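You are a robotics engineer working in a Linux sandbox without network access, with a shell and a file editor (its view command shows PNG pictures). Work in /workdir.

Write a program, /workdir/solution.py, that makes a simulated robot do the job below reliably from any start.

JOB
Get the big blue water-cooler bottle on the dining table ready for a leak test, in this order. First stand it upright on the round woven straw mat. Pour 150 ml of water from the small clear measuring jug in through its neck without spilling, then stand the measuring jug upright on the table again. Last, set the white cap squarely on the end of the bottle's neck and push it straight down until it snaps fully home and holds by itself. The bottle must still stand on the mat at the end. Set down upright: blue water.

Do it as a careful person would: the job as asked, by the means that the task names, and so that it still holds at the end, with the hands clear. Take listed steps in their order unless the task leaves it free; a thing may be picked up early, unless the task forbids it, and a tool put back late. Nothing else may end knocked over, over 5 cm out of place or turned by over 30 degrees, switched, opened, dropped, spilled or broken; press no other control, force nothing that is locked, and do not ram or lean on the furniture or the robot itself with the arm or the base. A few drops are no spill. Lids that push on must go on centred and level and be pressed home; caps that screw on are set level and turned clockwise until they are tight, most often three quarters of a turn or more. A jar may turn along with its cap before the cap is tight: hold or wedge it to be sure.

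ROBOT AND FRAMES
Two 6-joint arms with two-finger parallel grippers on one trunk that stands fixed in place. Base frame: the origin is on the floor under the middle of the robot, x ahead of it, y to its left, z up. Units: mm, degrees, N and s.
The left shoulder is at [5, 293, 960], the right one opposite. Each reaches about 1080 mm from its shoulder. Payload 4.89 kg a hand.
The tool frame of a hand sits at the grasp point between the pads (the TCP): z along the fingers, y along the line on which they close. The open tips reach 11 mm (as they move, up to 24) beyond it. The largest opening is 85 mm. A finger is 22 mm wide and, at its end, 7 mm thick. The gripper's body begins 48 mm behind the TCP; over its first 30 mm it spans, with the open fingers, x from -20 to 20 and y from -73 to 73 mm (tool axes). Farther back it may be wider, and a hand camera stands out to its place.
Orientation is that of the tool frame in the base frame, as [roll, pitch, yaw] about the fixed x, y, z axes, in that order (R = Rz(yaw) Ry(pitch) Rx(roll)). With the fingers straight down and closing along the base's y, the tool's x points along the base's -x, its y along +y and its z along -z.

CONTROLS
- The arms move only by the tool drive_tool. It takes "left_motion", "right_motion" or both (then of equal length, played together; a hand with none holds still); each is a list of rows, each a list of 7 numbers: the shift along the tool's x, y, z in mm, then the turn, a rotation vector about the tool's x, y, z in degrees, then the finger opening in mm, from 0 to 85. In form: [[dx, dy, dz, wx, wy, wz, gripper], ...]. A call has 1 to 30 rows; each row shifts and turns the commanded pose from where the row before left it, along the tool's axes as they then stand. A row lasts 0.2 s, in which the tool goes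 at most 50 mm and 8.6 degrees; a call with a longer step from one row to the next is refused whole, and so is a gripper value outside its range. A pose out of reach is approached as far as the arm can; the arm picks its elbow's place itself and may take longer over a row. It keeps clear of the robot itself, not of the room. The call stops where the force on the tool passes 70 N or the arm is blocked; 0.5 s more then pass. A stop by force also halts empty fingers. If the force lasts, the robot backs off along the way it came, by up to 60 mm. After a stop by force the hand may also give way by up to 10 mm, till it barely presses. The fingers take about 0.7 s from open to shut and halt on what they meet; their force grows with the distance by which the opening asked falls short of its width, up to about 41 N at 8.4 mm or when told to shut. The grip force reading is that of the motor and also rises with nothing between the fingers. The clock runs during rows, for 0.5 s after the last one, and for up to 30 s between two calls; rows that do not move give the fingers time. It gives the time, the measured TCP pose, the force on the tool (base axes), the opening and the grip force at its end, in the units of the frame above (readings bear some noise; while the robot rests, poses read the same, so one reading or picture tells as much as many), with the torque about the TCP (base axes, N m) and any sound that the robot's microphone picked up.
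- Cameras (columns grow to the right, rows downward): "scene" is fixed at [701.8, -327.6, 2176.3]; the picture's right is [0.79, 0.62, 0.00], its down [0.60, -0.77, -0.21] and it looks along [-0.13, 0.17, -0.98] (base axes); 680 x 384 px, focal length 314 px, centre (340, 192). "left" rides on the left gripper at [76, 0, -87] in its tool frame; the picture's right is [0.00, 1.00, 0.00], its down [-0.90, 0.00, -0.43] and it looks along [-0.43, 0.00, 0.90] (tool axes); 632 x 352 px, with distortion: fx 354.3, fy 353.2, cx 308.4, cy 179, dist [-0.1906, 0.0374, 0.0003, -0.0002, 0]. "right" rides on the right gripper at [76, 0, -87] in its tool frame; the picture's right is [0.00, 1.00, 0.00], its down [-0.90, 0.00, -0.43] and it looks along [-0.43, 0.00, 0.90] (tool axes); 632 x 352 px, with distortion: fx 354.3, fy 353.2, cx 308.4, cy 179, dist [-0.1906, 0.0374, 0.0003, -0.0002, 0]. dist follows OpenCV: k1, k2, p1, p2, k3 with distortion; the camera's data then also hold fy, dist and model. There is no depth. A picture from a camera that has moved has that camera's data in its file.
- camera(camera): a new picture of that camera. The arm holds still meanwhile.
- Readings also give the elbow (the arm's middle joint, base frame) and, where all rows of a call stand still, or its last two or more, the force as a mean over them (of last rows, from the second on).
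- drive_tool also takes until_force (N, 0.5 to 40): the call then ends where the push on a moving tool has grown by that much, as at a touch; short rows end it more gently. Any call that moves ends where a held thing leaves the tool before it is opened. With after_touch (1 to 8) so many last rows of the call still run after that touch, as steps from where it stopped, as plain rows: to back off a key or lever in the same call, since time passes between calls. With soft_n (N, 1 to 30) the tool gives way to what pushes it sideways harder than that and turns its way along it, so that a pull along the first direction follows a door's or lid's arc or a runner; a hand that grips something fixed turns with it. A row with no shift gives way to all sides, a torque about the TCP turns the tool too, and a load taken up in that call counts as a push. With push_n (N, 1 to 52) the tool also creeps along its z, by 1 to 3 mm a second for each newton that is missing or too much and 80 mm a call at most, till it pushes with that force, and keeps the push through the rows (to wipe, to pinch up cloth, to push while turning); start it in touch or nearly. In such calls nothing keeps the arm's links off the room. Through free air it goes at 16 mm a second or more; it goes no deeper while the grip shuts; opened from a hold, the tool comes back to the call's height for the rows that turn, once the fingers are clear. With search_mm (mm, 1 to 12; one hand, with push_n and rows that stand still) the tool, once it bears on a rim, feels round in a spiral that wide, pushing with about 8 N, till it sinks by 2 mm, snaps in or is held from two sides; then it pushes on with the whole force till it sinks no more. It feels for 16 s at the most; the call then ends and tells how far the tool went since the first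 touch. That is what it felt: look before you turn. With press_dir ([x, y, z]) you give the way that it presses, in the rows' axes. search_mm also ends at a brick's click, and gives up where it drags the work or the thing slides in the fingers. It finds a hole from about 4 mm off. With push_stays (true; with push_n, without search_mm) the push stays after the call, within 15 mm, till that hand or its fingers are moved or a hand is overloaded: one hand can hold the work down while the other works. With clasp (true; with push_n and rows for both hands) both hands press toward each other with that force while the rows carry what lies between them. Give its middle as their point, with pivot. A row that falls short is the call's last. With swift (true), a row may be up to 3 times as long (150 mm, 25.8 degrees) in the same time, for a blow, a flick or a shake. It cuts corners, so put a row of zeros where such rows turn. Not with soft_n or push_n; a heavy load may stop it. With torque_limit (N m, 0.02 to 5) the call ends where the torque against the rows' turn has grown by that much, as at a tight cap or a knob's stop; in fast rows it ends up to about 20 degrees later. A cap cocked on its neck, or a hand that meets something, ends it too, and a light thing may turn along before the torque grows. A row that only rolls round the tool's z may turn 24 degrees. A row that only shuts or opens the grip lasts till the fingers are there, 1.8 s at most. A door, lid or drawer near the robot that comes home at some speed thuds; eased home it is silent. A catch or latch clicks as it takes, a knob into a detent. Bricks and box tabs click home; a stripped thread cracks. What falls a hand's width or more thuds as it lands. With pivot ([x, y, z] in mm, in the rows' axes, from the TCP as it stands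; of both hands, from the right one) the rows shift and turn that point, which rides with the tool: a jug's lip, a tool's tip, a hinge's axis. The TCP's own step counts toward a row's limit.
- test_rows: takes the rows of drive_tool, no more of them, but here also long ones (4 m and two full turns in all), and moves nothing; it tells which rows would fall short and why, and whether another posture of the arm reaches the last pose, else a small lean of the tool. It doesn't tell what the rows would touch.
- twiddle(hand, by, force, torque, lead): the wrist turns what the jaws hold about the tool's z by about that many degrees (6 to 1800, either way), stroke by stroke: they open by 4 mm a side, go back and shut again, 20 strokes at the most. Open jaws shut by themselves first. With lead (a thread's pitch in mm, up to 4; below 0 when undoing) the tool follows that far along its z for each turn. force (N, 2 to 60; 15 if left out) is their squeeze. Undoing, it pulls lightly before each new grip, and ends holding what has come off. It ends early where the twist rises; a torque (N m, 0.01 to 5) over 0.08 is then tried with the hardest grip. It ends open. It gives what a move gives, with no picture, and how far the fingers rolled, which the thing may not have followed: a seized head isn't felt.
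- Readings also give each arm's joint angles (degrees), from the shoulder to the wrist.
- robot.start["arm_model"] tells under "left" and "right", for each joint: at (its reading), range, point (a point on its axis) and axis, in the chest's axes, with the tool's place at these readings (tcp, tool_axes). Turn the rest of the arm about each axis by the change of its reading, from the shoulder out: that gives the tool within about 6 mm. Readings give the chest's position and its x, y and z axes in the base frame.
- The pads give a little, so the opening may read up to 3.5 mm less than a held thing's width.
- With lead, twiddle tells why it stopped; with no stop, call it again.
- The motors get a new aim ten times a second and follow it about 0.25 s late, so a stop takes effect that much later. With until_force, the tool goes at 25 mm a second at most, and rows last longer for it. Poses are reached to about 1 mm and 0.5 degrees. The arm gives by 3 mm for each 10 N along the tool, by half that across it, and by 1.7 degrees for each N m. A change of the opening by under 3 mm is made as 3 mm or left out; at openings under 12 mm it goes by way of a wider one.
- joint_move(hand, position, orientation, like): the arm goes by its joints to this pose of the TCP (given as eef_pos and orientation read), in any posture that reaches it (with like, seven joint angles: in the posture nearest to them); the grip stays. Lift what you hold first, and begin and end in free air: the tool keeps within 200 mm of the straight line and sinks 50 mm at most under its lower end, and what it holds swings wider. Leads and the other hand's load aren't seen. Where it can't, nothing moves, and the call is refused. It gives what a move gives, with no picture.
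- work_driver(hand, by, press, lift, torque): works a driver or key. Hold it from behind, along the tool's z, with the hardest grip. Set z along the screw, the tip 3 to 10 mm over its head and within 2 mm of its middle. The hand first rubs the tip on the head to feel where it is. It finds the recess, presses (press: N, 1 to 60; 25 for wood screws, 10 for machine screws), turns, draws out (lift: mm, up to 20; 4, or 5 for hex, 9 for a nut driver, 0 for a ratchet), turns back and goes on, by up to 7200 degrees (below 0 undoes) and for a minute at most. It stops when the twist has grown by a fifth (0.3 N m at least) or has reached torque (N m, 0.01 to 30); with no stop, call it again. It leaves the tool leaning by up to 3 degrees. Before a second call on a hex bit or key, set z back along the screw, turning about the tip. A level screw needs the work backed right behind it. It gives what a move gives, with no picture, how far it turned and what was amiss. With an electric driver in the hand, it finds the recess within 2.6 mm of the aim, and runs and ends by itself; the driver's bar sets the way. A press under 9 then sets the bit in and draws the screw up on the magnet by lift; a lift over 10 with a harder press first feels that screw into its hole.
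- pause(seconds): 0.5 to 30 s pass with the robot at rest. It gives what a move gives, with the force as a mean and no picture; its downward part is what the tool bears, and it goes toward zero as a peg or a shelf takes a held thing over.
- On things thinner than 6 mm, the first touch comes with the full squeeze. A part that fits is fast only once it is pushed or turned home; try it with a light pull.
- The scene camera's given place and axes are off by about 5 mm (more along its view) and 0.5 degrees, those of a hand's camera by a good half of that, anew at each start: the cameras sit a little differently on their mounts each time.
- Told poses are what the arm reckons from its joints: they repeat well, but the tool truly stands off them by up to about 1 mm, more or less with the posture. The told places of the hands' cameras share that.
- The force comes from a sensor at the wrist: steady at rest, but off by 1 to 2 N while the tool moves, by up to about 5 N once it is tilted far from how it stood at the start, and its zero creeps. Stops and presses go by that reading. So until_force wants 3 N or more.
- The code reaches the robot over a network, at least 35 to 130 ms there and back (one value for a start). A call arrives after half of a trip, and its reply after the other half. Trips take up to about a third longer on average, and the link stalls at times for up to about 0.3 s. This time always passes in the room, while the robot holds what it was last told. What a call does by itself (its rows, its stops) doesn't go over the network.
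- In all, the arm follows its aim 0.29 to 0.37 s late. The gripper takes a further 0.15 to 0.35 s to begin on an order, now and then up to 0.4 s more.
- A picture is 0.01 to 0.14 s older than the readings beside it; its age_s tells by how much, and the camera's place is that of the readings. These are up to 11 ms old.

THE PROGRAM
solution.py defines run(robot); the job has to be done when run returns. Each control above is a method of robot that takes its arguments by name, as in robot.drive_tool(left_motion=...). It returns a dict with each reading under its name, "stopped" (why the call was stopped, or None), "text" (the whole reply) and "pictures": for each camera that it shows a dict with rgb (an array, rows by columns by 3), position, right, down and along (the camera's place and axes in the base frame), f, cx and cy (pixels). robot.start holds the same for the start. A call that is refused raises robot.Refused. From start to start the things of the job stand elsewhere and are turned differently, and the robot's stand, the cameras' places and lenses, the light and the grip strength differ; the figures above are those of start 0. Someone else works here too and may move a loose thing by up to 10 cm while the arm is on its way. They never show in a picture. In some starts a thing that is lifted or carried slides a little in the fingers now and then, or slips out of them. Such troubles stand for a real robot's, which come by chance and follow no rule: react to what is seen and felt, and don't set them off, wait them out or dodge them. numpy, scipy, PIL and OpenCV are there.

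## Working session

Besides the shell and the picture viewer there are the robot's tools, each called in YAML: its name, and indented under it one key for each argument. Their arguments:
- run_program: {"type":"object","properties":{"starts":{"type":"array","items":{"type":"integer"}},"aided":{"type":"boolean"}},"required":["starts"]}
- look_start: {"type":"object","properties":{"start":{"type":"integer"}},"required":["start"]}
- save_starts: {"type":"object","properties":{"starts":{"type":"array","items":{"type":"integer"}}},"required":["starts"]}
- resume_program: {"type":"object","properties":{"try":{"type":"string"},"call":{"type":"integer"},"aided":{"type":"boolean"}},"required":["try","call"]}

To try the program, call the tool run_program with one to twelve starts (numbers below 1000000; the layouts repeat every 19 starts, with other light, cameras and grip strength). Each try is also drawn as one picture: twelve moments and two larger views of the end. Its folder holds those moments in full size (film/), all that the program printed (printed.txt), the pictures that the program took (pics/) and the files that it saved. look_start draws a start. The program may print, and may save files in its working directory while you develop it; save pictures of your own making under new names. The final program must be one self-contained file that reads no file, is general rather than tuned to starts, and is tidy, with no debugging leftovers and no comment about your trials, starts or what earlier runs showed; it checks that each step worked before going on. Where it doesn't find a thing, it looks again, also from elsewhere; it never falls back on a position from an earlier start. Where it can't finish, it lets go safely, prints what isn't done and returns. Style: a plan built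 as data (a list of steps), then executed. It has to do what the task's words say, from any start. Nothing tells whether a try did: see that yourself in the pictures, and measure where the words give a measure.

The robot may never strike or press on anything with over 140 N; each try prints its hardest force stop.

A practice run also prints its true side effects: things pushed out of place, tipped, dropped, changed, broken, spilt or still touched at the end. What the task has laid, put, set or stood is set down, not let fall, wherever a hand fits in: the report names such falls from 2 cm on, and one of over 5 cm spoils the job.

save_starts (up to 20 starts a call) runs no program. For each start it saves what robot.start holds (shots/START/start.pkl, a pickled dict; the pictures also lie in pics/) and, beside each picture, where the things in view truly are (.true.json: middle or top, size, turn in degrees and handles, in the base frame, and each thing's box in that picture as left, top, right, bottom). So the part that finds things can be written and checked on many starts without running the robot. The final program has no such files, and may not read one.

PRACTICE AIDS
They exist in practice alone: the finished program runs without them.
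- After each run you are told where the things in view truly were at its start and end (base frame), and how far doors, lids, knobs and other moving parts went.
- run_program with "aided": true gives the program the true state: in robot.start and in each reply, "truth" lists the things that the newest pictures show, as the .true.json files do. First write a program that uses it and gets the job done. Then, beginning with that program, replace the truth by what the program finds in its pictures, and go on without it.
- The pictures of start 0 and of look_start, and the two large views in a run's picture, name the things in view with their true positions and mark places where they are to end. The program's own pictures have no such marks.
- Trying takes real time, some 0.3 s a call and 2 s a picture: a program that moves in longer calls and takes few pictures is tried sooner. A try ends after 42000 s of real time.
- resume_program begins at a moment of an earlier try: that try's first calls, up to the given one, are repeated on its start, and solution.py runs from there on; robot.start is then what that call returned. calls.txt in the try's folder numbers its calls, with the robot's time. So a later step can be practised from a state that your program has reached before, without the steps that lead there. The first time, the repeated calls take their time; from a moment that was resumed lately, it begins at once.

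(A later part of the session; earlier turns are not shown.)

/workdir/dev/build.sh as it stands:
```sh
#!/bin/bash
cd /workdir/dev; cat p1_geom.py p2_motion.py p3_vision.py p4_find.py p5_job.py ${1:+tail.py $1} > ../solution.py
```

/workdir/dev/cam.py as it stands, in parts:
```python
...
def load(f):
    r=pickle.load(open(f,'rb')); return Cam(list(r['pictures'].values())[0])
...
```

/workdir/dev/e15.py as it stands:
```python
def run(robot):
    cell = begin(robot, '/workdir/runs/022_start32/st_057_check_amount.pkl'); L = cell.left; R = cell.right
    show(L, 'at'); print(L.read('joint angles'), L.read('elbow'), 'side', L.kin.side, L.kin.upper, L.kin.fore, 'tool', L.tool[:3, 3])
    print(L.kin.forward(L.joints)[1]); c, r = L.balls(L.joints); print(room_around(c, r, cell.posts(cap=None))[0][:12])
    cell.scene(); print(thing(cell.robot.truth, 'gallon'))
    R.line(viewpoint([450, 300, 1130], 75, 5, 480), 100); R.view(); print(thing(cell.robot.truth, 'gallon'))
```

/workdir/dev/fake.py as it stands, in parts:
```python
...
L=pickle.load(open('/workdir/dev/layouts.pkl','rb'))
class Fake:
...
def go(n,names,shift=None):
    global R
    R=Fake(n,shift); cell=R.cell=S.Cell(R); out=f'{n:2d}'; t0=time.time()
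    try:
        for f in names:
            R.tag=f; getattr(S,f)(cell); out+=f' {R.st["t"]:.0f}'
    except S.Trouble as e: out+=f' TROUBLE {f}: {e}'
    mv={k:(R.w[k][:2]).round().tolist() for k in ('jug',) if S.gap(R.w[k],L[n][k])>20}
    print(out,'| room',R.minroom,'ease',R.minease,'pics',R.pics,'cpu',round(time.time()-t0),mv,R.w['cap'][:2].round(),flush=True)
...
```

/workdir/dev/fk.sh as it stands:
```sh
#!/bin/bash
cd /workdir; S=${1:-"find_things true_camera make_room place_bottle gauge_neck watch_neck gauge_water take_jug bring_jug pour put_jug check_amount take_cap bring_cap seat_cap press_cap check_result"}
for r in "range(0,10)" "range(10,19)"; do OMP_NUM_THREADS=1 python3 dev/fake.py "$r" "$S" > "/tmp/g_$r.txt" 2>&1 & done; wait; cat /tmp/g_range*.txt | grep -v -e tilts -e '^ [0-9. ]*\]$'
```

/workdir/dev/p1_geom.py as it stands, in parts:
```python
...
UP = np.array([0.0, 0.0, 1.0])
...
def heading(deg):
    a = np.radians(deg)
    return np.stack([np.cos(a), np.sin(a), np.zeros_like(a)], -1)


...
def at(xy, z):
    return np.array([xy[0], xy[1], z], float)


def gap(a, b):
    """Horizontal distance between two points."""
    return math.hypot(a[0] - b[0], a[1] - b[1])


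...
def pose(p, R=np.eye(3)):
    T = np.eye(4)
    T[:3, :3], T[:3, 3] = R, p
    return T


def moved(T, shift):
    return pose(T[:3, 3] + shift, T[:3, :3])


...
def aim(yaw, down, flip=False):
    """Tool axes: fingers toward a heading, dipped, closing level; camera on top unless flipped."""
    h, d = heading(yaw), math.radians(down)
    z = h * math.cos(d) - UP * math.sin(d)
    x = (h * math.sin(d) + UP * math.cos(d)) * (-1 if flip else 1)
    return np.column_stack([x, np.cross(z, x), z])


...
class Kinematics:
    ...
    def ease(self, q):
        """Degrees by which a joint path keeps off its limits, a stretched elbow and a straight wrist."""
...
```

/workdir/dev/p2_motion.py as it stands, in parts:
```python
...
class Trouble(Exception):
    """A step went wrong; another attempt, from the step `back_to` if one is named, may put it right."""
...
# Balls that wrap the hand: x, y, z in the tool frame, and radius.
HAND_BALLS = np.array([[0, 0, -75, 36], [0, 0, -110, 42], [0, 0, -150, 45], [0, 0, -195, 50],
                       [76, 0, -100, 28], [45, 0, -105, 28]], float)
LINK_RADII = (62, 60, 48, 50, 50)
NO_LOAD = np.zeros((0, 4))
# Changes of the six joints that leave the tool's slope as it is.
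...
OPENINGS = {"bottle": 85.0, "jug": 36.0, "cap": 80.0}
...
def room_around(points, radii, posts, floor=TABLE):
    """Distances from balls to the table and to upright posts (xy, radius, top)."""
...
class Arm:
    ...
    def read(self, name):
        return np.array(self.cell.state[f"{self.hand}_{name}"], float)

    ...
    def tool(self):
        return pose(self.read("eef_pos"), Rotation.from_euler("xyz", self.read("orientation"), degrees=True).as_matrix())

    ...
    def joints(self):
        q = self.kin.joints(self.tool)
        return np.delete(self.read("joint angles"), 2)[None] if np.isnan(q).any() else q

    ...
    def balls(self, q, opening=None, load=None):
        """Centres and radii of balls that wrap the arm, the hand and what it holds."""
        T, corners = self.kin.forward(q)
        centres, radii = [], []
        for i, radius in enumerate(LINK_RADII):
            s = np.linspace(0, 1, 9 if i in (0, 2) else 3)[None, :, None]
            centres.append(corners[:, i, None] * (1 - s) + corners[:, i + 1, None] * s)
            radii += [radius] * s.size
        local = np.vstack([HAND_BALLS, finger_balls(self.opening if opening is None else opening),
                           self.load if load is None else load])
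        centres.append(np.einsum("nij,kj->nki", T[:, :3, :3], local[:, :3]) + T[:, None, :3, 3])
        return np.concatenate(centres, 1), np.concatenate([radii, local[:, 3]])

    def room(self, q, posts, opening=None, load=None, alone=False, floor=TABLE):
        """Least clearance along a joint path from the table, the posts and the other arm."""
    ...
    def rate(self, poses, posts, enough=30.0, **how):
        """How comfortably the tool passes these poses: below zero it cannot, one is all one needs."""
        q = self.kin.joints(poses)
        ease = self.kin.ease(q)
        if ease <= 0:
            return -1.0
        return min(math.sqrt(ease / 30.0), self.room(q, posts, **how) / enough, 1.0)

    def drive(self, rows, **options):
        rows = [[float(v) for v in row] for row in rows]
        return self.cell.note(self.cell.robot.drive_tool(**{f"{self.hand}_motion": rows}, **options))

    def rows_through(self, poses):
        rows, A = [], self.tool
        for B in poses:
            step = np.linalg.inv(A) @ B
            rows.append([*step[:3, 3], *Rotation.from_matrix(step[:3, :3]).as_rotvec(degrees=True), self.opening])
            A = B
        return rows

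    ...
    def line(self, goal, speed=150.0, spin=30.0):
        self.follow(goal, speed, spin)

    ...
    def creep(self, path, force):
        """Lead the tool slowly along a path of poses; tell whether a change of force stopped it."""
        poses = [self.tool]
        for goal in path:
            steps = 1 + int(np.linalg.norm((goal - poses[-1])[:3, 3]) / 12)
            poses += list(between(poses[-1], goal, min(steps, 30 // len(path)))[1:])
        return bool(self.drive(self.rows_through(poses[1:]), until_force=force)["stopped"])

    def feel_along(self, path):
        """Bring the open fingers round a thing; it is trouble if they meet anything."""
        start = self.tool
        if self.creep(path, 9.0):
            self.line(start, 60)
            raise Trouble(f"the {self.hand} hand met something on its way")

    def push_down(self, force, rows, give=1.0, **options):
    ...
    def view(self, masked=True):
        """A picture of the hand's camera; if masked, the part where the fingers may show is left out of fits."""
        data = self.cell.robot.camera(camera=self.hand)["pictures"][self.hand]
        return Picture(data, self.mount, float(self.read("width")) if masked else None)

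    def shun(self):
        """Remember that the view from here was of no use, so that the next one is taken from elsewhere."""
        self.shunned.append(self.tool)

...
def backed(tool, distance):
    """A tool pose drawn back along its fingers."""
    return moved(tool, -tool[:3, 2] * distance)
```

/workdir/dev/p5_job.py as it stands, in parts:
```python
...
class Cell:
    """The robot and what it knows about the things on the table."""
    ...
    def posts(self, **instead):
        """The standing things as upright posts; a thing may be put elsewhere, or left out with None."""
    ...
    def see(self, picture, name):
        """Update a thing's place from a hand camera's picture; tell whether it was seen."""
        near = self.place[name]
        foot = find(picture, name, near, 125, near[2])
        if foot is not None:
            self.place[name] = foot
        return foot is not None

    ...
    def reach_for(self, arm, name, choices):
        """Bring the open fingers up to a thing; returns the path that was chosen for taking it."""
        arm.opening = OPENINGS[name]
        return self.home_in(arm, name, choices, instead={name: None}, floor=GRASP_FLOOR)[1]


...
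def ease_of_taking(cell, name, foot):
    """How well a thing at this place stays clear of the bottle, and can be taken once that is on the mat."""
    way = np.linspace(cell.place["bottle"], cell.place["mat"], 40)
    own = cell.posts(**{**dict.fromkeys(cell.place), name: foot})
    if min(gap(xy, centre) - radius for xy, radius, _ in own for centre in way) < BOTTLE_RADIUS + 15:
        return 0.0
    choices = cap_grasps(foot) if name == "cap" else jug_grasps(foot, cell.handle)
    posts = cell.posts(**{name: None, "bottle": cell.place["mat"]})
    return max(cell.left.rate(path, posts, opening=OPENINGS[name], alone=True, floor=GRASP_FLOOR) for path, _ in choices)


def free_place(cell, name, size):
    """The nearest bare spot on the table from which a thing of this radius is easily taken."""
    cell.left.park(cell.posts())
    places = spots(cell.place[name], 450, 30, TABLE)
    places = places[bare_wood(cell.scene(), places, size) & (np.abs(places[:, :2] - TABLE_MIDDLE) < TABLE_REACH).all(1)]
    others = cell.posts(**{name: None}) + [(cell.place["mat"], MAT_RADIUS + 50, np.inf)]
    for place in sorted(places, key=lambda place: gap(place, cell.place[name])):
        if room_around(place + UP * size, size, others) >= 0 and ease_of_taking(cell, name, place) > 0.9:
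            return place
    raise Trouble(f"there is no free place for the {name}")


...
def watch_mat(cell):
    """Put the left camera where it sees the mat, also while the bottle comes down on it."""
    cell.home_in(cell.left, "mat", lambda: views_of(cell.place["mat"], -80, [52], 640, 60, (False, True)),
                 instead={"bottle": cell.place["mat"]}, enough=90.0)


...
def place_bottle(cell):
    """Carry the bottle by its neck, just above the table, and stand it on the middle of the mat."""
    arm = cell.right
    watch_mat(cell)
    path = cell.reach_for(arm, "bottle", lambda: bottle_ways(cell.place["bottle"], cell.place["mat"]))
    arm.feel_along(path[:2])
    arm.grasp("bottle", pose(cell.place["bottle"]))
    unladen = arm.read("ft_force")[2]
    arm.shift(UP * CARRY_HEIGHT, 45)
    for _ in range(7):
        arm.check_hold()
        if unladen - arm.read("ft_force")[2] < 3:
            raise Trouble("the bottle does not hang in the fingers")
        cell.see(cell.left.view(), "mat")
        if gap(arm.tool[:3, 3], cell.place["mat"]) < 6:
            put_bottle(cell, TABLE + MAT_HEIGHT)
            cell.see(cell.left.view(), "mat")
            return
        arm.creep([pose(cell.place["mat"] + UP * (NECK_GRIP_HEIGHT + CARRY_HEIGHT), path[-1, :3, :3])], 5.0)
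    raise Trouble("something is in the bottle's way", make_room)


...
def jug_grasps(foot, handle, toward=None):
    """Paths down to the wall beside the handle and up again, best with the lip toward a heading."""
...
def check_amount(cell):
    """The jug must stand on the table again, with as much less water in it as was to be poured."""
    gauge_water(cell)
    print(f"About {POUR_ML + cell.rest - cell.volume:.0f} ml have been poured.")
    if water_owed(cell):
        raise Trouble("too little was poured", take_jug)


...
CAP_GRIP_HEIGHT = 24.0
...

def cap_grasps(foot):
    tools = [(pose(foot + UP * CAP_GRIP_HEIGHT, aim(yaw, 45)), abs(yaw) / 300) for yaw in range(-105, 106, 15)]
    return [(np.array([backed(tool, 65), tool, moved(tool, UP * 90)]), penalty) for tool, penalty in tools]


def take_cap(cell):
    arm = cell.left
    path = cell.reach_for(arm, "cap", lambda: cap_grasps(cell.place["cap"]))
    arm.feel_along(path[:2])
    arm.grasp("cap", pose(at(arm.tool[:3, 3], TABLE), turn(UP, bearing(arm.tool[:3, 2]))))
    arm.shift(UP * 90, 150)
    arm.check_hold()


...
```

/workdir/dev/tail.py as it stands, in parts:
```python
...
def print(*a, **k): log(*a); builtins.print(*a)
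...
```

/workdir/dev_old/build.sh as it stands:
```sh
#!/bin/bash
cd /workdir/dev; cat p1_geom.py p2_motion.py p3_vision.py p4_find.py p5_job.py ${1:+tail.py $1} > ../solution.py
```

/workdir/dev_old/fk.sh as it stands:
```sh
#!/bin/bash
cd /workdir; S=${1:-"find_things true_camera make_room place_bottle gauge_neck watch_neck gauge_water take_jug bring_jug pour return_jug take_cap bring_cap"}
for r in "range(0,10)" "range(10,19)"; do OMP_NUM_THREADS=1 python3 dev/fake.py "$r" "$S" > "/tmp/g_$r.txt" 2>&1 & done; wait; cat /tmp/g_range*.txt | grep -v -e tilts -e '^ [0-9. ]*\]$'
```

View /tmp/m.png

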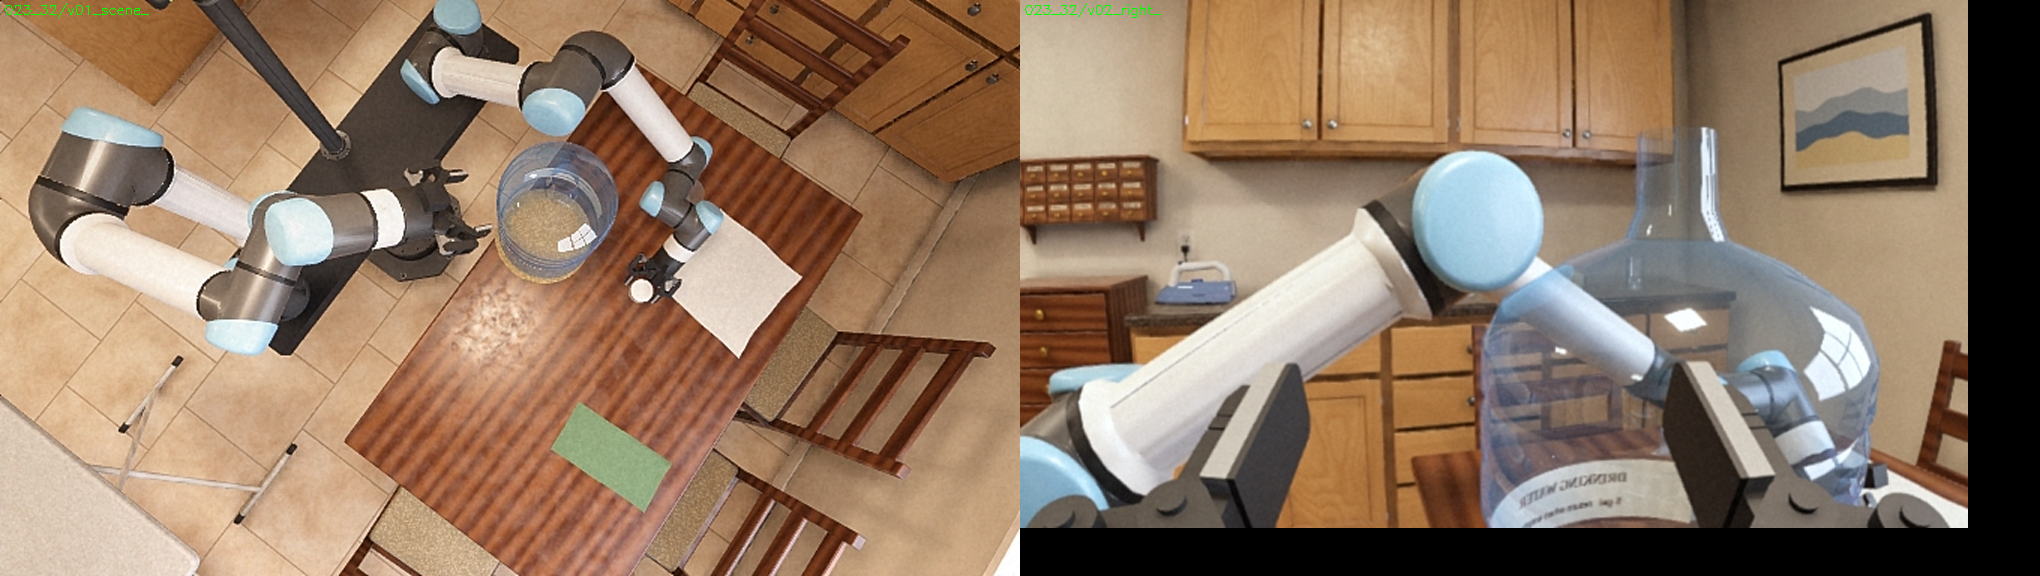

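```bash
cd /workdir/dev; python3 - <<'E'
s=open('p2_motion.py').read()
s=s.replace('''HAND_BALLS = np.array([[0, 0, -75, 36], [0, 0, -110, 42], [0, 0, -150, 45], [0, 0, -195, 50],
                       [76, 0, -100, 28], [45, 0, -105, 28]], float)
LINK_RADII = (62, 60, 48, 50, 50)
''','''HAND_BALLS = np.array([[0, 0, -75, 36], [0, 0, -110, 42], [0, 0, -150, 45], [0, 0, -195, 50], [0, 0, -275, 48],
                       [76, 0, -100, 28], [45, 0, -105, 28]], float)
# Rows of balls that wrap the links: radius, number, and the share by which a joint's housing juts out behind.
LINKS = ((62, 9, 0), (65, 4, 0.32), (48, 9, 0), (48, 4, 0.24), (48, 4, 0.3))
''')
s=s.replace('''        for i, radius in enumerate(LINK_RADII):
            s = np.linspace(0, 1, 9 if i in (0, 2) else 3)[None, :, None]
''','''        for i, (radius, count, jut) in enumerate(LINKS):
            s = np.linspace(-jut, 1, count)[None, :, None]
''').replace("radii += [radius] * s.size","radii += [radius] * count")
s=s.replace('''        return bool(self.drive(self.rows_through(poses[1:]), until_force=force)["stopped"])
''','''        reply = self.drive(self.rows_through(poses[1:]), until_force=force)
        return bool(reply["stopped"]) or "leant on" in reply["text"]
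''').replace('''tell whether a change of force stopped it."""''','''tell whether the hand or the arm met something."""''')
s=s.replace('''            self.line(start, 60)
            raise''','''            self.line(start, 60)
            self.shun()
            raise''')
s=s.replace('"""Remember that the view from here was of no use, so that the next one is taken from elsewhere."""','"""Remember that this pose was of no use, so that the next look or approach is made from elsewhere."""')
open('p2_motion.py','w').write(s)
E
./build.sh; cat > /tmp/t5.py <<'E'
import sys,pickle,numpy as np
sys.path.insert(0,'/workdir'); import solution as S
class R: pass
r=R(); r.start=pickle.load(open('/workdir/shots/13/start.pkl','rb')); c=S.Cell(r); L=c.left
c.place['bottle']=np.array([545,150,759.]); print('hand',L.kin.hand)
for q in ([-4.4,59.1,65.1,119.9,44.8,83.8],[-6.3,57,67,119,45,82]):
    b,rr=L.balls(np.array([q])); print(S.room_around(b,rr,c.posts(),0)[0][:14].round())
E
python3 /tmp/t5.py; ./fk.sh | cut -c1-190
```

```text
hand 242.01683999999995
[297. 255. 213. 172. 132.  95.  60.  36.  31.   4.  38.  83. 134. 151.]
[293. 252. 212. 173. 135. 100.  69.  50.  49.  20.  56. 101. 151. 168.]
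 0 0 20 27 71 88 93 109 121 131 139 155 158 175 180 189 204 204 | room (-4, 'put_jug:left') ease (22, 'true_camera') pics 25 cpu 1 {} [595. 107.]
 1 0 19 58 106 117 123 133 145 155 164 180 183 194 199 208 223 223 | room (-4, 'put_jug:left') ease (5, 'true_camera') pics 27 cpu 1 {} [543. 124.]
 2 0 20 27 64 77 82 92 105 115 123 138 142 154 158 168 182 183 | room (-4, 'put_jug:left') ease (14, 'place_bottle') pics 25 cpu 1 {} [541.  72.]
 3 0 19 56 99 116 122 135 148 158 166 182 188 200 204 214 229 229 | room (-4, 'put_jug:left') ease (20, 'place_bottle') pics 27 cpu 1 {} [641. 235.]
 4 0 19 56 96 109 115 125 138 147 155 170 175 186 190 200 215 215 | room (-4, 'put_jug:left') ease (21, 'place_bottle') pics 27 cpu 1 {} [575. 194.]
 5 0 19 66 108 122 127 138 152 162 170 186 189 205 210 219 234 234 | room (-4, 'put_jug:left') ease (6, 'true_camera') pics 27 cpu 1 {} [559. 181.]
 6 0 20 33 74 85 90 102 115 125 133 150 154 171 176 185 199 199 | room (-4, 'put_jug:left') ease (22, 'true_camera') pics 25 cpu 1 {} [766.  38.]
 7 0 20 27 70 86 92 104 117 127 135 150 156 168 172 182 196 197 | room (-4, 'put_jug:left') ease (19, 'true_camera') pics 25 cpu 1 {} [552.  26.]
 8 0 19 55 102 116 121 133 146 155 164 179 183 195 199 208 223 224 | room (-4, 'put_jug:left') ease (24, 'place_bottle') pics 27 cpu 1 {} [572. 167.]
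 9 0 20 28 69 82 88 98 111 121 129 144 149 160 164 174 189 189 | room (-4, 'put_jug:left') ease (18, 'true_camera') pics 25 cpu 1 {} [566. 123.]
10 0 20 27 66 83 88 100 113 124 132 148 154 165 169 179 194 194 | room (-4, 'put_jug:left') ease (21, 'true_camera') pics 25 cpu 1 {} [541.  53.]
11 0 19 27 69 86 92 103 116 127 135 152 157 174 179 188 202 203 | room (-4, 'put_jug:left') ease (17, 'true_camera') pics 25 cpu 1 {} [624.  80.]
12 0 20 27 72 86 91 101 112 122 130 146 149 160 165 174 189 189 | room (-4, 'put_jug:left') ease (21, 'true_camera') pics 25 cpu 1 {} [551. 124.]
13 0 20 60 102 113 119 130 143 153 161 177 183 194 198 208 223 223 | room (-4, 'put_jug:left') ease (13, 'true_camera') pics 27 cpu 1 {} [542. 144.]
14 0 19 27 68 82 88 98 111 121 129 145 151 162 167 176 191 191 | room (-4, 'put_jug:left') ease (18, 'gauge_water') pics 25 cpu 1 {} [553. 145.]
15 0 19 27 71 88 93 103 117 127 135 151 155 167 171 180 195 195 | room (-4, 'put_jug:left') ease (14, 'true_camera') pics 25 cpu 1 {} [581.  94.]
16 0 19 55 100 114 120 130 142 152 161 176 180 191 196 205 221 221 | room (-4, 'put_jug:left') ease (19, 'place_bottle') pics 27 cpu 1 {} [589. 256.]
17 0 20 59 102 114 120 130 143 153 161 176 182 193 197 207 222 222 | room (-4, 'put_jug:left') ease (21, 'true_camera') pics 27 cpu 1 {} [544. 194.]
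18 0 19 56 98 112 118 131 143 153 161 177 180 192 197 206 221 221 | room (-4, 'put_jug:left') ease (20, 'place_bottle') pics 27 cpu 1 {} [596. 287.]
```

```bash
cd /workdir/dev; sed -i 's/(65, 4, 0.32)/(70, 4, 0.3)/' p2_motion.py; ./build.sh; cat > fake2.py <<'E'
import sys,io,contextlib,numpy as np
sys.path.insert(0,'/workdir/dev'); import fake as F; S=F.S
class Lg:
    def __init__(s,f): s.f=f
    def __eq__(s,o): return o is s.f or o is s or getattr(o,'__name__',0)==s.f.__name__
    def __call__(s,c): F.R.tag=s.f.__name__; (getattr(S,s.f.__name__))(c)
S.PLAN=[p._replace(action=Lg(p.action)) for p in S.PLAN]
S.check_amount.__name__='check_amount'
C=S.Cell
class Cell(C):
    def __init__(s,r): C.__init__(s,r); r.cell=s
S.Cell=Cell
rng=np.random.default_rng(int(sys.argv[1])); bad=0; N=int(sys.argv[2])
for k in range(N):
    n=int(rng.integers(19)); tag,name=[('take_cap','cap'),('take_jug','jug'),('gauge_water','jug'),('place_bottle','bottle'),('place_bottle','mat'),('true_camera','cap')][k%6]
    v=S.heading(rng.uniform(0,360))*rng.uniform(50,100); F.R=R=F.Fake(n,(tag,name,v)); p=R.w[name]+v
    size={'cap':31,'jug':60,'bottle':135,'mat':140}
    if p[0]<400+size[name]*.8 or any(S.gap(p,R.w[o])<size[o]+size[name]+5 for o in size if o!=name): continue
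    o=io.StringIO()
    with contextlib.redirect_stdout(o): S.run(R)
    L=[l for l in o.getvalue().splitlines()]
    if 'stands on the mat' not in L[-1] or (R.minroom[0]<8 and 'put_jug' not in R.minroom[1]): bad+=1; print(n,tag,name,p[:2].round(),'mat',R.w['mat'][:2],R.minroom,sorted(set(l[:80] for l in L[:-1])),flush=True)
print('bad',bad,'of',N)
E
./fk.sh | grep -c TROUBLE; (OMP_NUM_THREADS=1 python3 fake2.py 1 120 > /tmp/a1.txt 2>&1 & OMP_NUM_THREADS=1 python3 fake2.py 2 120 > /tmp/a2.txt 2>&1; wait); cut -c1-260 /tmp/a1.txt /tmp/a2.txt | tail -50
```

```text
0
1 gauge_water jug [736. 402.] mat [543. 124.] (-4, 'put_jug:left') ["Could not take the cap: the cap is out of the left hand's reach."]
16 take_cap cap [856. 115.] mat [589. 256.] (-4, 'put_jug:left') ["Could not take the cap: the cap is out of the left hand's reach."]
5 take_jug jug [742. 507.] mat [559. 181.] (-4, 'put_jug:left') ["Could not take the cap: the cap is out of the left hand's reach.", 'Could not take the jug: the jug is not where its handle was seen.']
1 take_jug jug [734. 384.] mat [543. 124.] (-4, 'put_jug:left') ["Could not take the cap: the cap is out of the left hand's reach.", 'Could not take the jug: the jug is not where its handle was seen.']
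14 place_bottle mat [635. 199.] mat [634.87510078 199.14493517] (-4, 'put_jug:left') ["Could not take the cap: the cap is out of the left hand's reach."]
17 place_bottle mat [612. 239.] mat [612.30698097 238.6171984 ] (-4, 'put_jug:left') ["Could not take the cap: the cap is out of the left hand's reach."]
bad 6 of 120
18 take_cap cap [963. 147.] mat [596. 287.] (-4, 'put_jug:left') ["Could not take the cap: the cap is out of the left hand's reach."]
14 place_bottle mat [527. 221.] mat [526.96506206 221.34950875] (-4, 'put_jug:left') ["Could not take the cap: the cap is out of the left hand's reach."]
16 take_cap cap [962. 172.] mat [589. 256.] (-4, 'put_jug:left') ["Could not take the cap: the cap is out of the left hand's reach."]
12 place_bottle mat [519. 209.] mat [519.15547972 209.41013482] (-4, 'put_jug:left') ["Could not take the cap: the cap is out of the left hand's reach."]
bad 4 of 120
```

```bash
cd /workdir/dev; cat > /tmp/t6.py <<'E'
import sys,pickle,numpy as np,itertools
sys.path.insert(0,'/workdir'); import solution as S
L=pickle.load(open('/workdir/dev/layouts.pkl','rb'))
class R: pass
for n in range(19):
    r=R(); r.start=pickle.load(open(f'/workdir/shots/{n}/start.pkl','rb')); c=S.Cell(r); d=L[n]
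    c.place=dict(bottle=S.at(d['mat'],759),jug=S.at(d['jug'],755)); c.handle=d['yaw']; foot=S.at(d['cap'],755); out=[]
    for down in (30,45,60,75,90):
        best=(-9,0)
        for yaw in range(-180,180,15):
            t=S.pose(foot+S.UP*24,S.aim(yaw,down)); p=np.array([S.backed(t,65),t,S.moved(t,S.UP*90)])
            q=c.left.kin.joints(p)
            if c.left.kin.ease(q)>5: best=max(best,(round(c.left.room(q,c.posts(),80,alone=True,floor=S.GRASP_FLOOR-40)),yaw))
        out.append(best)
    print(n,d['mat'],d['cap'],out)
E
python3 /tmp/t6.py | cut -c1-150
```

```text
0 [595. 107.] [850.34878765 200.55641015] [(25, -105), (33, -90), (61, -90), (33, -120), (-9, 0)]
1 [543. 124.] [848.9434899  148.57940521] [(-9, 0), (11, -90), (23, -75), (11, -90), (1, 165)]
2 [541.  72.] [849.38100488 251.88470817] [(75, -90), (74, -75), (74, -60), (73, -45), (50, 165)]
3 [641. 235.] [849.81546503 200.47613413] [(-6, -90), (-6, -105), (-9, 0), (-9, 0), (-9, 0)]
4 [575. 194.] [850.60030877 200.00548134] [(3, -75), (6, -75), (7, -90), (-5, -120), (-9, 0)]
5 [559. 181.] [849.04335343 196.84470456] [(-8, -90), (6, -75), (10, -90), (0, -105), (-9, 0)]
6 [766.  38.] [848.57733094 251.88346983] [(75, -105), (74, -105), (54, -75), (42, -165), (35, 120)]
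7 [552.  26.] [849.55430345 200.63304246] [(75, -90), (74, -75), (74, -45), (73, -45), (63, 165)]
8 [572. 167.] [849.6890718  147.07899612] [(-6, -75), (5, -90), (-2, -90), (-9, 0), (-9, 0)]
9 [566. 123.] [849.87484104 250.11763317] [(44, -90), (49, -90), (67, -75), (50, -90), (21, 165)]
10 [541.  53.] [851.56177572 199.05053871] [(58, -60), (74, -45), (73, -60), (72, -60), (41, 165)]
11 [624.  80.] [899.62315258 198.73388488] [(66, -90), (74, -75), (72, -75), (49, -90), (14, 165)]
12 [551. 124.] [848.03385281 199.27199038] [(10, -60), (29, -90), (47, -75), (30, -90), (7, 165)]
13 [542. 144.] [848.95610902 199.72785486] [(-4, -45), (18, -75), (31, -75), (18, -75), (5, 165)]
14 [553. 145.] [848.5703099 198.914554 ] [(8, -60), (29, -60), (31, -75), (21, -90), (-3, 165)]
15 [581.  94.] [849.65924693 145.98374026] [(10, -45), (26, -90), (41, -90), (17, -105), (-9, 0)]
16 [589. 256.] [900.77972031 199.61841695] [(-9, 0), (-9, 0), (-9, 0), (-9, 0), (-9, 0)]
17 [544. 194.] [850.10253244 199.81788488] [(-9, 0), (3, -75), (4, -75), (0, -90), (-8, 165)]
18 [596. 287.] [900.41524746 202.29565979] [(-9, 0), (-9, 0), (-9, 0), (-9, 0), (-9, 0)]
```

```bash
cd /workdir/dev; python3 - <<'E'
s=open('p5_job.py').read()
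s=s.replace('''    arm = cell.right
    watch_mat(cell)
    path = cell.reach_for(arm, "bottle"''','''    arm, planned = cell.right, cell.place["mat"]
    watch_mat(cell)
    path = cell.reach_for(arm, "bottle"''')
s=s.replace('''        cell.see(cell.left.view(), "mat")
        if gap(arm.tool[:3, 3], cell.place["mat"]) < 6:
''','''        cell.see(cell.left.view(), "mat")
        if gap(cell.place["mat"], planned) > 30:
            raise Trouble("the mat is not where it was", make_room)
        if gap(arm.tool[:3, 3], cell.place["mat"]) < 6:
''')
old=s[s.index("def cap_grasps("):s.index("def take_cap(")]
new='''def cap_grasps(foot):
    tools = [(pose(foot + UP * CAP_GRIP_HEIGHT, aim(yaw, down)), abs(yaw) / 300 + (down - 45) / 150)
             for yaw in range(-105, 106, 15) for down in (45, 58)]
    return [(np.array([backed(tool, 65), tool, moved(tool, UP * 90)]), penalty) for tool, penalty in tools]


'''
s=s.replace(old,new)
open('p5_job.py','w').write(s)
E
./build.sh; ./fk.sh | cut -c1-32,75-190; (OMP_NUM_THREADS=1 python3 fake2.py 1 120 > /tmp/a1.txt 2>&1 & OMP_NUM_THREADS=1 python3 fake2.py 2 120 > /tmp/a2.txt 2>&1; wait); cut -c1-260 /tmp/a1.txt /tmp/a2.txt | tail -50
```

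```text
 0 0 20 27 71 88 93 109 121 131 , 'put_jug:left') ease (22, 'true_camera') pics 25 cpu 1 {} [595. 107.]
 1 0 19 27 72 85 91 101 113 123 , 'put_jug:left') ease (5, 'true_camera') pics 25 cpu 1 {} [543. 124.]
 2 0 20 27 64 77 82 92 105 115 1 'put_jug:left') ease (14, 'place_bottle') pics 25 cpu 1 {} [541.  72.]
 3 0 19 56 99 116 122 135 148 15-4, 'put_jug:left') ease (20, 'place_bottle') pics 27 cpu 1 {} [641. 235.]
 4 0 19 56 96 109 115 125 138 14-4, 'put_jug:left') ease (21, 'place_bottle') pics 27 cpu 1 {} [575. 194.]
 5 0 19 66 108 122 127 138 152 1(-4, 'put_jug:left') ease (6, 'true_camera') pics 27 cpu 1 {} [559. 181.]
 6 0 20 33 74 85 90 102 115 125 , 'put_jug:left') ease (22, 'true_camera') pics 25 cpu 1 {} [766.  38.]
 7 0 20 27 70 86 92 104 117 127 , 'put_jug:left') ease (19, 'true_camera') pics 25 cpu 1 {} [552.  26.]
 8 0 19 55 102 116 121 133 146 1(-4, 'put_jug:left') ease (24, 'place_bottle') pics 27 cpu 1 {} [572. 167.]
 9 0 20 28 69 82 88 98 111 121 1 'put_jug:left') ease (18, 'true_camera') pics 25 cpu 1 {} [566. 123.]
10 0 20 27 66 83 88 100 113 124 , 'put_jug:left') ease (21, 'true_camera') pics 25 cpu 1 {} [541.  53.]
11 0 19 27 69 86 92 103 116 127 , 'put_jug:left') ease (17, 'true_camera') pics 25 cpu 1 {} [624.  80.]
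12 0 20 27 72 86 91 101 112 122 , 'put_jug:left') ease (21, 'true_camera') pics 25 cpu 1 {} [551. 124.]
13 0 20 27 67 81 87 97 110 120 1 'put_jug:left') ease (13, 'true_camera') pics 25 cpu 1 {} [542. 144.]
14 0 19 27 68 82 88 98 111 121 1 'put_jug:left') ease (18, 'gauge_water') pics 25 cpu 1 {} [553. 145.]
15 0 19 27 71 88 93 103 117 127 , 'put_jug:left') ease (14, 'true_camera') pics 25 cpu 1 {} [581.  94.]
16 0 19 55 100 114 120 130 142 1(-4, 'put_jug:left') ease (19, 'place_bottle') pics 27 cpu 1 {} [589. 256.]
17 0 20 59 102 114 120 130 143 1(-4, 'put_jug:left') ease (21, 'true_camera') pics 27 cpu 1 {} [544. 194.]
18 0 19 56 98 112 118 131 143 15-4, 'put_jug:left') ease (20, 'place_bottle') pics 27 cpu 1 {} [596. 287.]
16 take_cap cap [856. 115.] mat [589. 256.] (-4, 'put_jug:left') ["Could not take the cap: the cap is out of the left hand's reach."]
5 take_jug jug [742. 507.] mat [559. 181.] (-4, 'put_jug:left') ["Could not take the cap: the cap is out of the left hand's reach.", 'Could not take the jug: the jug is not where its handle was seen.']
bad 2 of 120
18 take_cap cap [963. 147.] mat [596. 287.] (-4, 'put_jug:left') ["Could not take the cap: the cap is out of the left hand's reach."]
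16 take_cap cap [962. 172.] mat [589. 256.] (-4, 'put_jug:left') ["Could not take the cap: the cap is out of the left hand's reach."]
bad 2 of 120
```

```bash
cd /workdir/dev; python3 - <<'E'
s=open('p5_job.py').read()
old=s[s.index('    choices = cap_grasps(foot) if name == "cap"'):s.index("def free_place(")]
new='''    choices, margin = (cap_grasps(foot), 55.0) if name == "cap" else (jug_grasps(foot, cell.handle), 30.0)
    posts = cell.posts(**{name: None, "bottle": cell.place["mat"]})
    return max(cell.left.rate(path, posts, margin, opening=OPENINGS[name], alone=True, floor=0.0) for path, _ in choices)


'''
s=s.replace(old,new)
open('p5_job.py','w').write(s)
s=open('fake.py').read()
s=s.replace("R.tag=f; getattr(S,f)(cell); out+=f' {R.st[\"t\"]:.0f}'","R.tag=f; getattr(S,f)(cell); out+=f' {R.st[\"t\"]:.0f}' if f in ('make_room','pour','check_result') else ''\n            if f=='make_room': out+=f' cap {np.round(L[n][\"cap\"])}->{R.w[\"cap\"][:2].round()}'")
open('fake.py','w').write(s)
E
./build.sh; ./fk.sh | cut -c1-150; (OMP_NUM_THREADS=1 python3 fake2.py 1 120 > /tmp/a1.txt 2>&1 & OMP_NUM_THREADS=1 python3 fake2.py 2 120 > /tmp/a2.txt 2>&1; wait); cut -c1-260 /tmp/a1.txt /tmp/a2.txt | tail -50
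```

```text
 0 27 cap [850. 201.]->[850. 201.] 139 204 | room (-4, 'put_jug:left') ease (22, 'true_camera') pics 25 cpu 1 {} [595. 107.]
 1 58 cap [849. 149.]->[789. 239.] 164 223 | room (-4, 'put_jug:left') ease (5, 'true_camera') pics 27 cpu 1 {} [543. 124.]
 2 27 cap [849. 252.]->[849. 252.] 123 183 | room (-4, 'put_jug:left') ease (14, 'place_bottle') pics 25 cpu 1 {} [541.  72.]
 3 56 cap [850. 200.]->[820. 410.] 166 228 | room (-4, 'put_jug:left') ease (20, 'place_bottle') pics 27 cpu 1 {} [641. 235.]
 4 56 cap [851. 200.]->[821. 320.] 155 215 | room (-4, 'put_jug:left') ease (21, 'place_bottle') pics 27 cpu 1 {} [575. 194.]
 5 66 cap [849. 197.]->[849. 497.] 170 234 | room (-4, 'put_jug:left') ease (6, 'true_camera') pics 27 cpu 1 {} [559. 181.]
 6 33 cap [849. 252.]->[849. 252.] 133 199 | room (-4, 'put_jug:left') ease (22, 'true_camera') pics 25 cpu 1 {} [766.  38.]
 7 27 cap [850. 201.]->[850. 201.] 135 197 | room (-4, 'put_jug:left') ease (19, 'true_camera') pics 25 cpu 1 {} [552.  26.]
 8 55 cap [850. 147.]->[820. 267.] 164 224 | room (-4, 'put_jug:left') ease (24, 'place_bottle') pics 27 cpu 1 {} [572. 167.]
 9 28 cap [850. 250.]->[850. 250.] 129 189 | room (-4, 'put_jug:left') ease (18, 'true_camera') pics 25 cpu 1 {} [566. 123.]
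10 27 cap [852. 199.]->[852. 199.] 132 194 | room (-4, 'put_jug:left') ease (21, 'true_camera') pics 25 cpu 1 {} [541.  53.]
11 27 cap [900. 199.]->[900. 199.] 135 203 | room (-4, 'put_jug:left') ease (17, 'true_camera') pics 25 cpu 1 {} [624.  80.]
12 27 cap [848. 199.]->[848. 199.] 130 190 | room (-4, 'put_jug:left') ease (21, 'true_camera') pics 25 cpu 1 {} [551. 124.]
13 60 cap [849. 200.]->[609. 410.] 161 223 | room (-4, 'put_jug:left') ease (13, 'true_camera') pics 27 cpu 1 {} [542. 144.]
14 55 cap [849. 199.]->[669. 379.] 159 221 | room (-4, 'put_jug:left') ease (18, 'gauge_water') pics 27 cpu 1 {} [553. 145.]
15 27 cap [850. 146.]->[850. 146.] 135 195 | room (-4, 'put_jug:left') ease (14, 'true_camera') pics 25 cpu 1 {} [581.  94.]
16 56 cap [901. 200.]->[721. 500.] 162 221 | room (-4, 'put_jug:left') ease (19, 'place_bottle') pics 27 cpu 1 {} [589. 256.]
17 59 cap [850. 200.]->[790. 290.] 161 222 | room (-4, 'put_jug:left') ease (21, 'true_camera') pics 27 cpu 1 {} [544. 194.]
18 56 cap [900. 202.]->[810. 442.] 161 221 | room (-4, 'put_jug:left') ease (20, 'place_bottle') pics 27 cpu 1 {} [596. 287.]
5 take_jug jug [742. 507.] mat [559. 181.] (-4, 'put_jug:left') ["Could not take the cap: the cap is out of the left hand's reach.", 'Could not take the jug: the jug is not where its handle was seen.']
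1 take_jug jug [734. 384.] mat [543. 124.] (-4, 'put_jug:left') ["Could not take the cap: the cap is out of the left hand's reach.", 'Could not take the jug: the jug is not where its handle was seen.']
bad 2 of 120
bad 0 of 120
```

```bash
cd /workdir; ls; ls dev; wc -l solution.py; cat dev/build.sh; cat dev/e14.py; cat dev/tail.py
```

```text
dev
dev_old
pics
runs
shots
solution.py
start0
base.py
build.sh
cam.py
dv.py
e1.py
e10.py
e11.py
e12.py
e13.py
e14.py
e15.py
e16.py
e2.py
e3.py
e4.py
e5.py
e6.py
e7.py
e8.py
e9.py
ecommon.py
fake.py
fake2.py
fk.sh
layouts.pkl
mont.py
mpk.py
p1_geom.py
p2_motion.py
p3_vision.py
p4_find.py
p5_job.py
tail.py
1487 solution.py
#!/bin/bash
cd /workdir/dev; cat p1_geom.py p2_motion.py p3_vision.py p4_find.py p5_job.py ${1:+tail.py $1} > ../solution.py
import os
DRY = True
class Logged:
    def __init__(s, f, g=None): s.f = f; s.g = g or f; s.__name__ = f.__name__
    def __eq__(s, o): return o is s.f or o is s
    def __call__(s, cell):
        g = lambda c: s.g(c); g.__name__ = s.__name__
        step(cell, g); report2(cell, s.f)
def report2(cell, f):
    if f is true_camera: log('    mount', cell.left.mount * [1, 1, 1, 10, 10, 10])
    if f is gauge_water: log('    volume', round(cell.volume, 1), 'top view', round(volume_under(cell.water[2] - TABLE), 1))
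    if f in (seat_cap, check_result):
        t = thing(cell.robot.truth, ' cap'); log('    cap', t and (t['centre'], t['tilt'], t['foot_top_z']), 'neck', cell.neck)
def dry_pour(cell):
    arm = cell.left
    cell.rest = cell.volume
_Cell = Cell
class Cell(_Cell):
    def __init__(s, robot): _Cell.__init__(s, robot); robot.cell = s
_push = Arm.push_down
def push_logged(s, force, *a, **k):
    _push(s, force, *a, **k); show(s, f'push {force}')
Arm.push_down = push_logged
_fm = find_motion
def find_motion(picture, tint, outline, pivot, axes, reach):
    t = time.process_time(); m = _fm(picture, tint, outline, pivot, axes, reach)
    log('      motion', reach, None if m is None else (apply(m, pivot) - pivot, Rotation.from_matrix(m[:3, :3]).as_rotvec(degrees=True)), 'cpu', round(time.process_time() - t, 2)); return m
PLAN = [p._replace(action=Logged(p.action, dry_pour if DRY and p.action is pour else None)) for p in PLAN]
_run = run
def run(robot): _run(Spy(robot))


# ================================================================ development only
import pickle, time, builtins
LOG = open('log.txt', 'w', buffering=1)
def log(*a, **k): builtins.print(*a, file=LOG)
def print(*a, **k): log(*a); builtins.print(*a)
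np.set_printoptions(precision=1, suppress=True, linewidth=200)
def thing(tr, n):
    l = [t for t in (tr or []) if n in t['name']]
    return l[0] if l else None
class Spy:
    def __init__(s, robot):
        s.r = robot; s.start = robot.start; s.n = 0; s.tag = ''; s.state = dict(robot.start); s.t0 = time.time(); s.truth = None; s.cell = None; s.k = 0
    def __getattr__(s, name):
        f = getattr(s.r, name)
        if not callable(f) or name == 'Refused': return f
        def g(**k):
            r = f(**k); s.k += 1
            if name == 'camera':
                s.n += 1; s.truth = r.get('truth')
                c = s.cell
                pickle.dump(dict(pictures=r['pictures'], truth=r.get('truth'), state={k: v for k, v in s.state.items() if k not in ('pictures', 'arm_model')},
                                 cell=dict(place=dict(c.place), handle=c.handle, pour_yaw=c.pour_yaw, mount=[a.mount.copy() for a in c.arms], grip=[a.grip for a in c.arms], tool=[a.tool for a in c.arms])),
                            open(f'v{s.n:02d}_{k["camera"]}_{s.tag}.pkl', 'wb'))
            else:
                s.state.update(r)
                extra = [l for l in r['text'].split('\n') if not l.startswith(('t:', 'left_', 'right_', 'chest', 'left joints', 'right joints'))]
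                if extra: log('      ', r.get('t'), [e[:260] for e in extra])
            return r
        return g
def show(arm, tag):
    log('   ', tag, 't', arm.cell.state['t'], arm.read('eef_pos'), arm.read('orientation'), 'F', arm.read('ft_force'), 'M', arm.read('moment') * 100, 'w', arm.read('width'), arm.read('grip_force'))
def step(cell, f):
    spy = cell.robot; spy.tag = f.__name__; g0 = cell.left.grip
    f(cell)
    err = {}
    for k, n in (('bottle', 'gallon'), ('mat', 'mat'), ('cap', ' cap'), ('jug', 'measuring')):
        t = thing(spy.truth, n)
        if t and k in cell.place:
            c = np.array(t['centre'], float) - (21 * heading(t['yaw']) if k == 'jug' else 0)
            if k not in (cell.left.holds, cell.right.holds): err[k] = (cell.place[k] - c)[:2].round(1).tolist()
    save(cell, f.__name__)
    log(f.__name__, 'call', spy.k, 't', cell.state['t'], 'wall', round(time.time() - spy.t0), err, flush=True)
    if g0 is not None and cell.left.grip is not None and g0 is not cell.left.grip:
        d = cell.left.grip @ np.linalg.inv(g0); log('    slip', d[:3, 3], Rotation.from_matrix(d[:3, :3]).as_rotvec(degrees=True))
def save(cell, tag):
    d = {k: v for k, v in vars(cell).items() if k not in ('robot', 'state', 'arms', 'left', 'right', 'backdrop')}
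    pickle.dump(dict(cell=d, backdrop=cell.backdrop and vars(cell.backdrop), k=cell.robot.k,
                     arms=[{k: getattr(a, k) for k in ('opening', 'mount', 'holds', 'grip', 'load')} for a in cell.arms]), open(f'st_{cell.robot.k:03d}_{tag}.pkl', 'wb'))
def begin(robot, path=None):
    spy = Spy(robot); cell = spy.cell = Cell(spy)
    if path:
        d = pickle.load(open(path, 'rb')); vars(cell).update(d['cell']); spy.k = d['k']
        if d['backdrop']: cell.backdrop = Picture.__new__(Picture); vars(cell.backdrop).update(d['backdrop'])
        for a, v in zip(cell.arms, d['arms']): vars(a).update(v)
    return cell
def report(cell, f):
    if f is true_camera: print('    mount', cell.left.mount * [1, 1, 1, 10, 10, 10])
    if f is watch_neck: print('    mount', cell.right.mount * [1, 1, 1, 10, 10, 10])
    if f is gauge_water: print('    volume', round(cell.volume, 1), 'top view', round(volume_under(cell.water[2] - TABLE), 1))
    if f is take_jug: show(cell.left, 'jug'); print('    pre', cell.water is not None and round(volume_under(cell.water[2] - TABLE), 1)); cell.left.view(); print('   ', thing(cell.robot.truth, 'measuring'))
    if f is take_cap: show(cell.left, 'cap')
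    if f is bring_jug: show(cell.left, 'ready'); print('    tilt', np.degrees(np.arccos(cell.left.held[2, 2])).round(1), ready_tilt(cell).round(1), thing(cell.robot.truth, 'measuring'))
```

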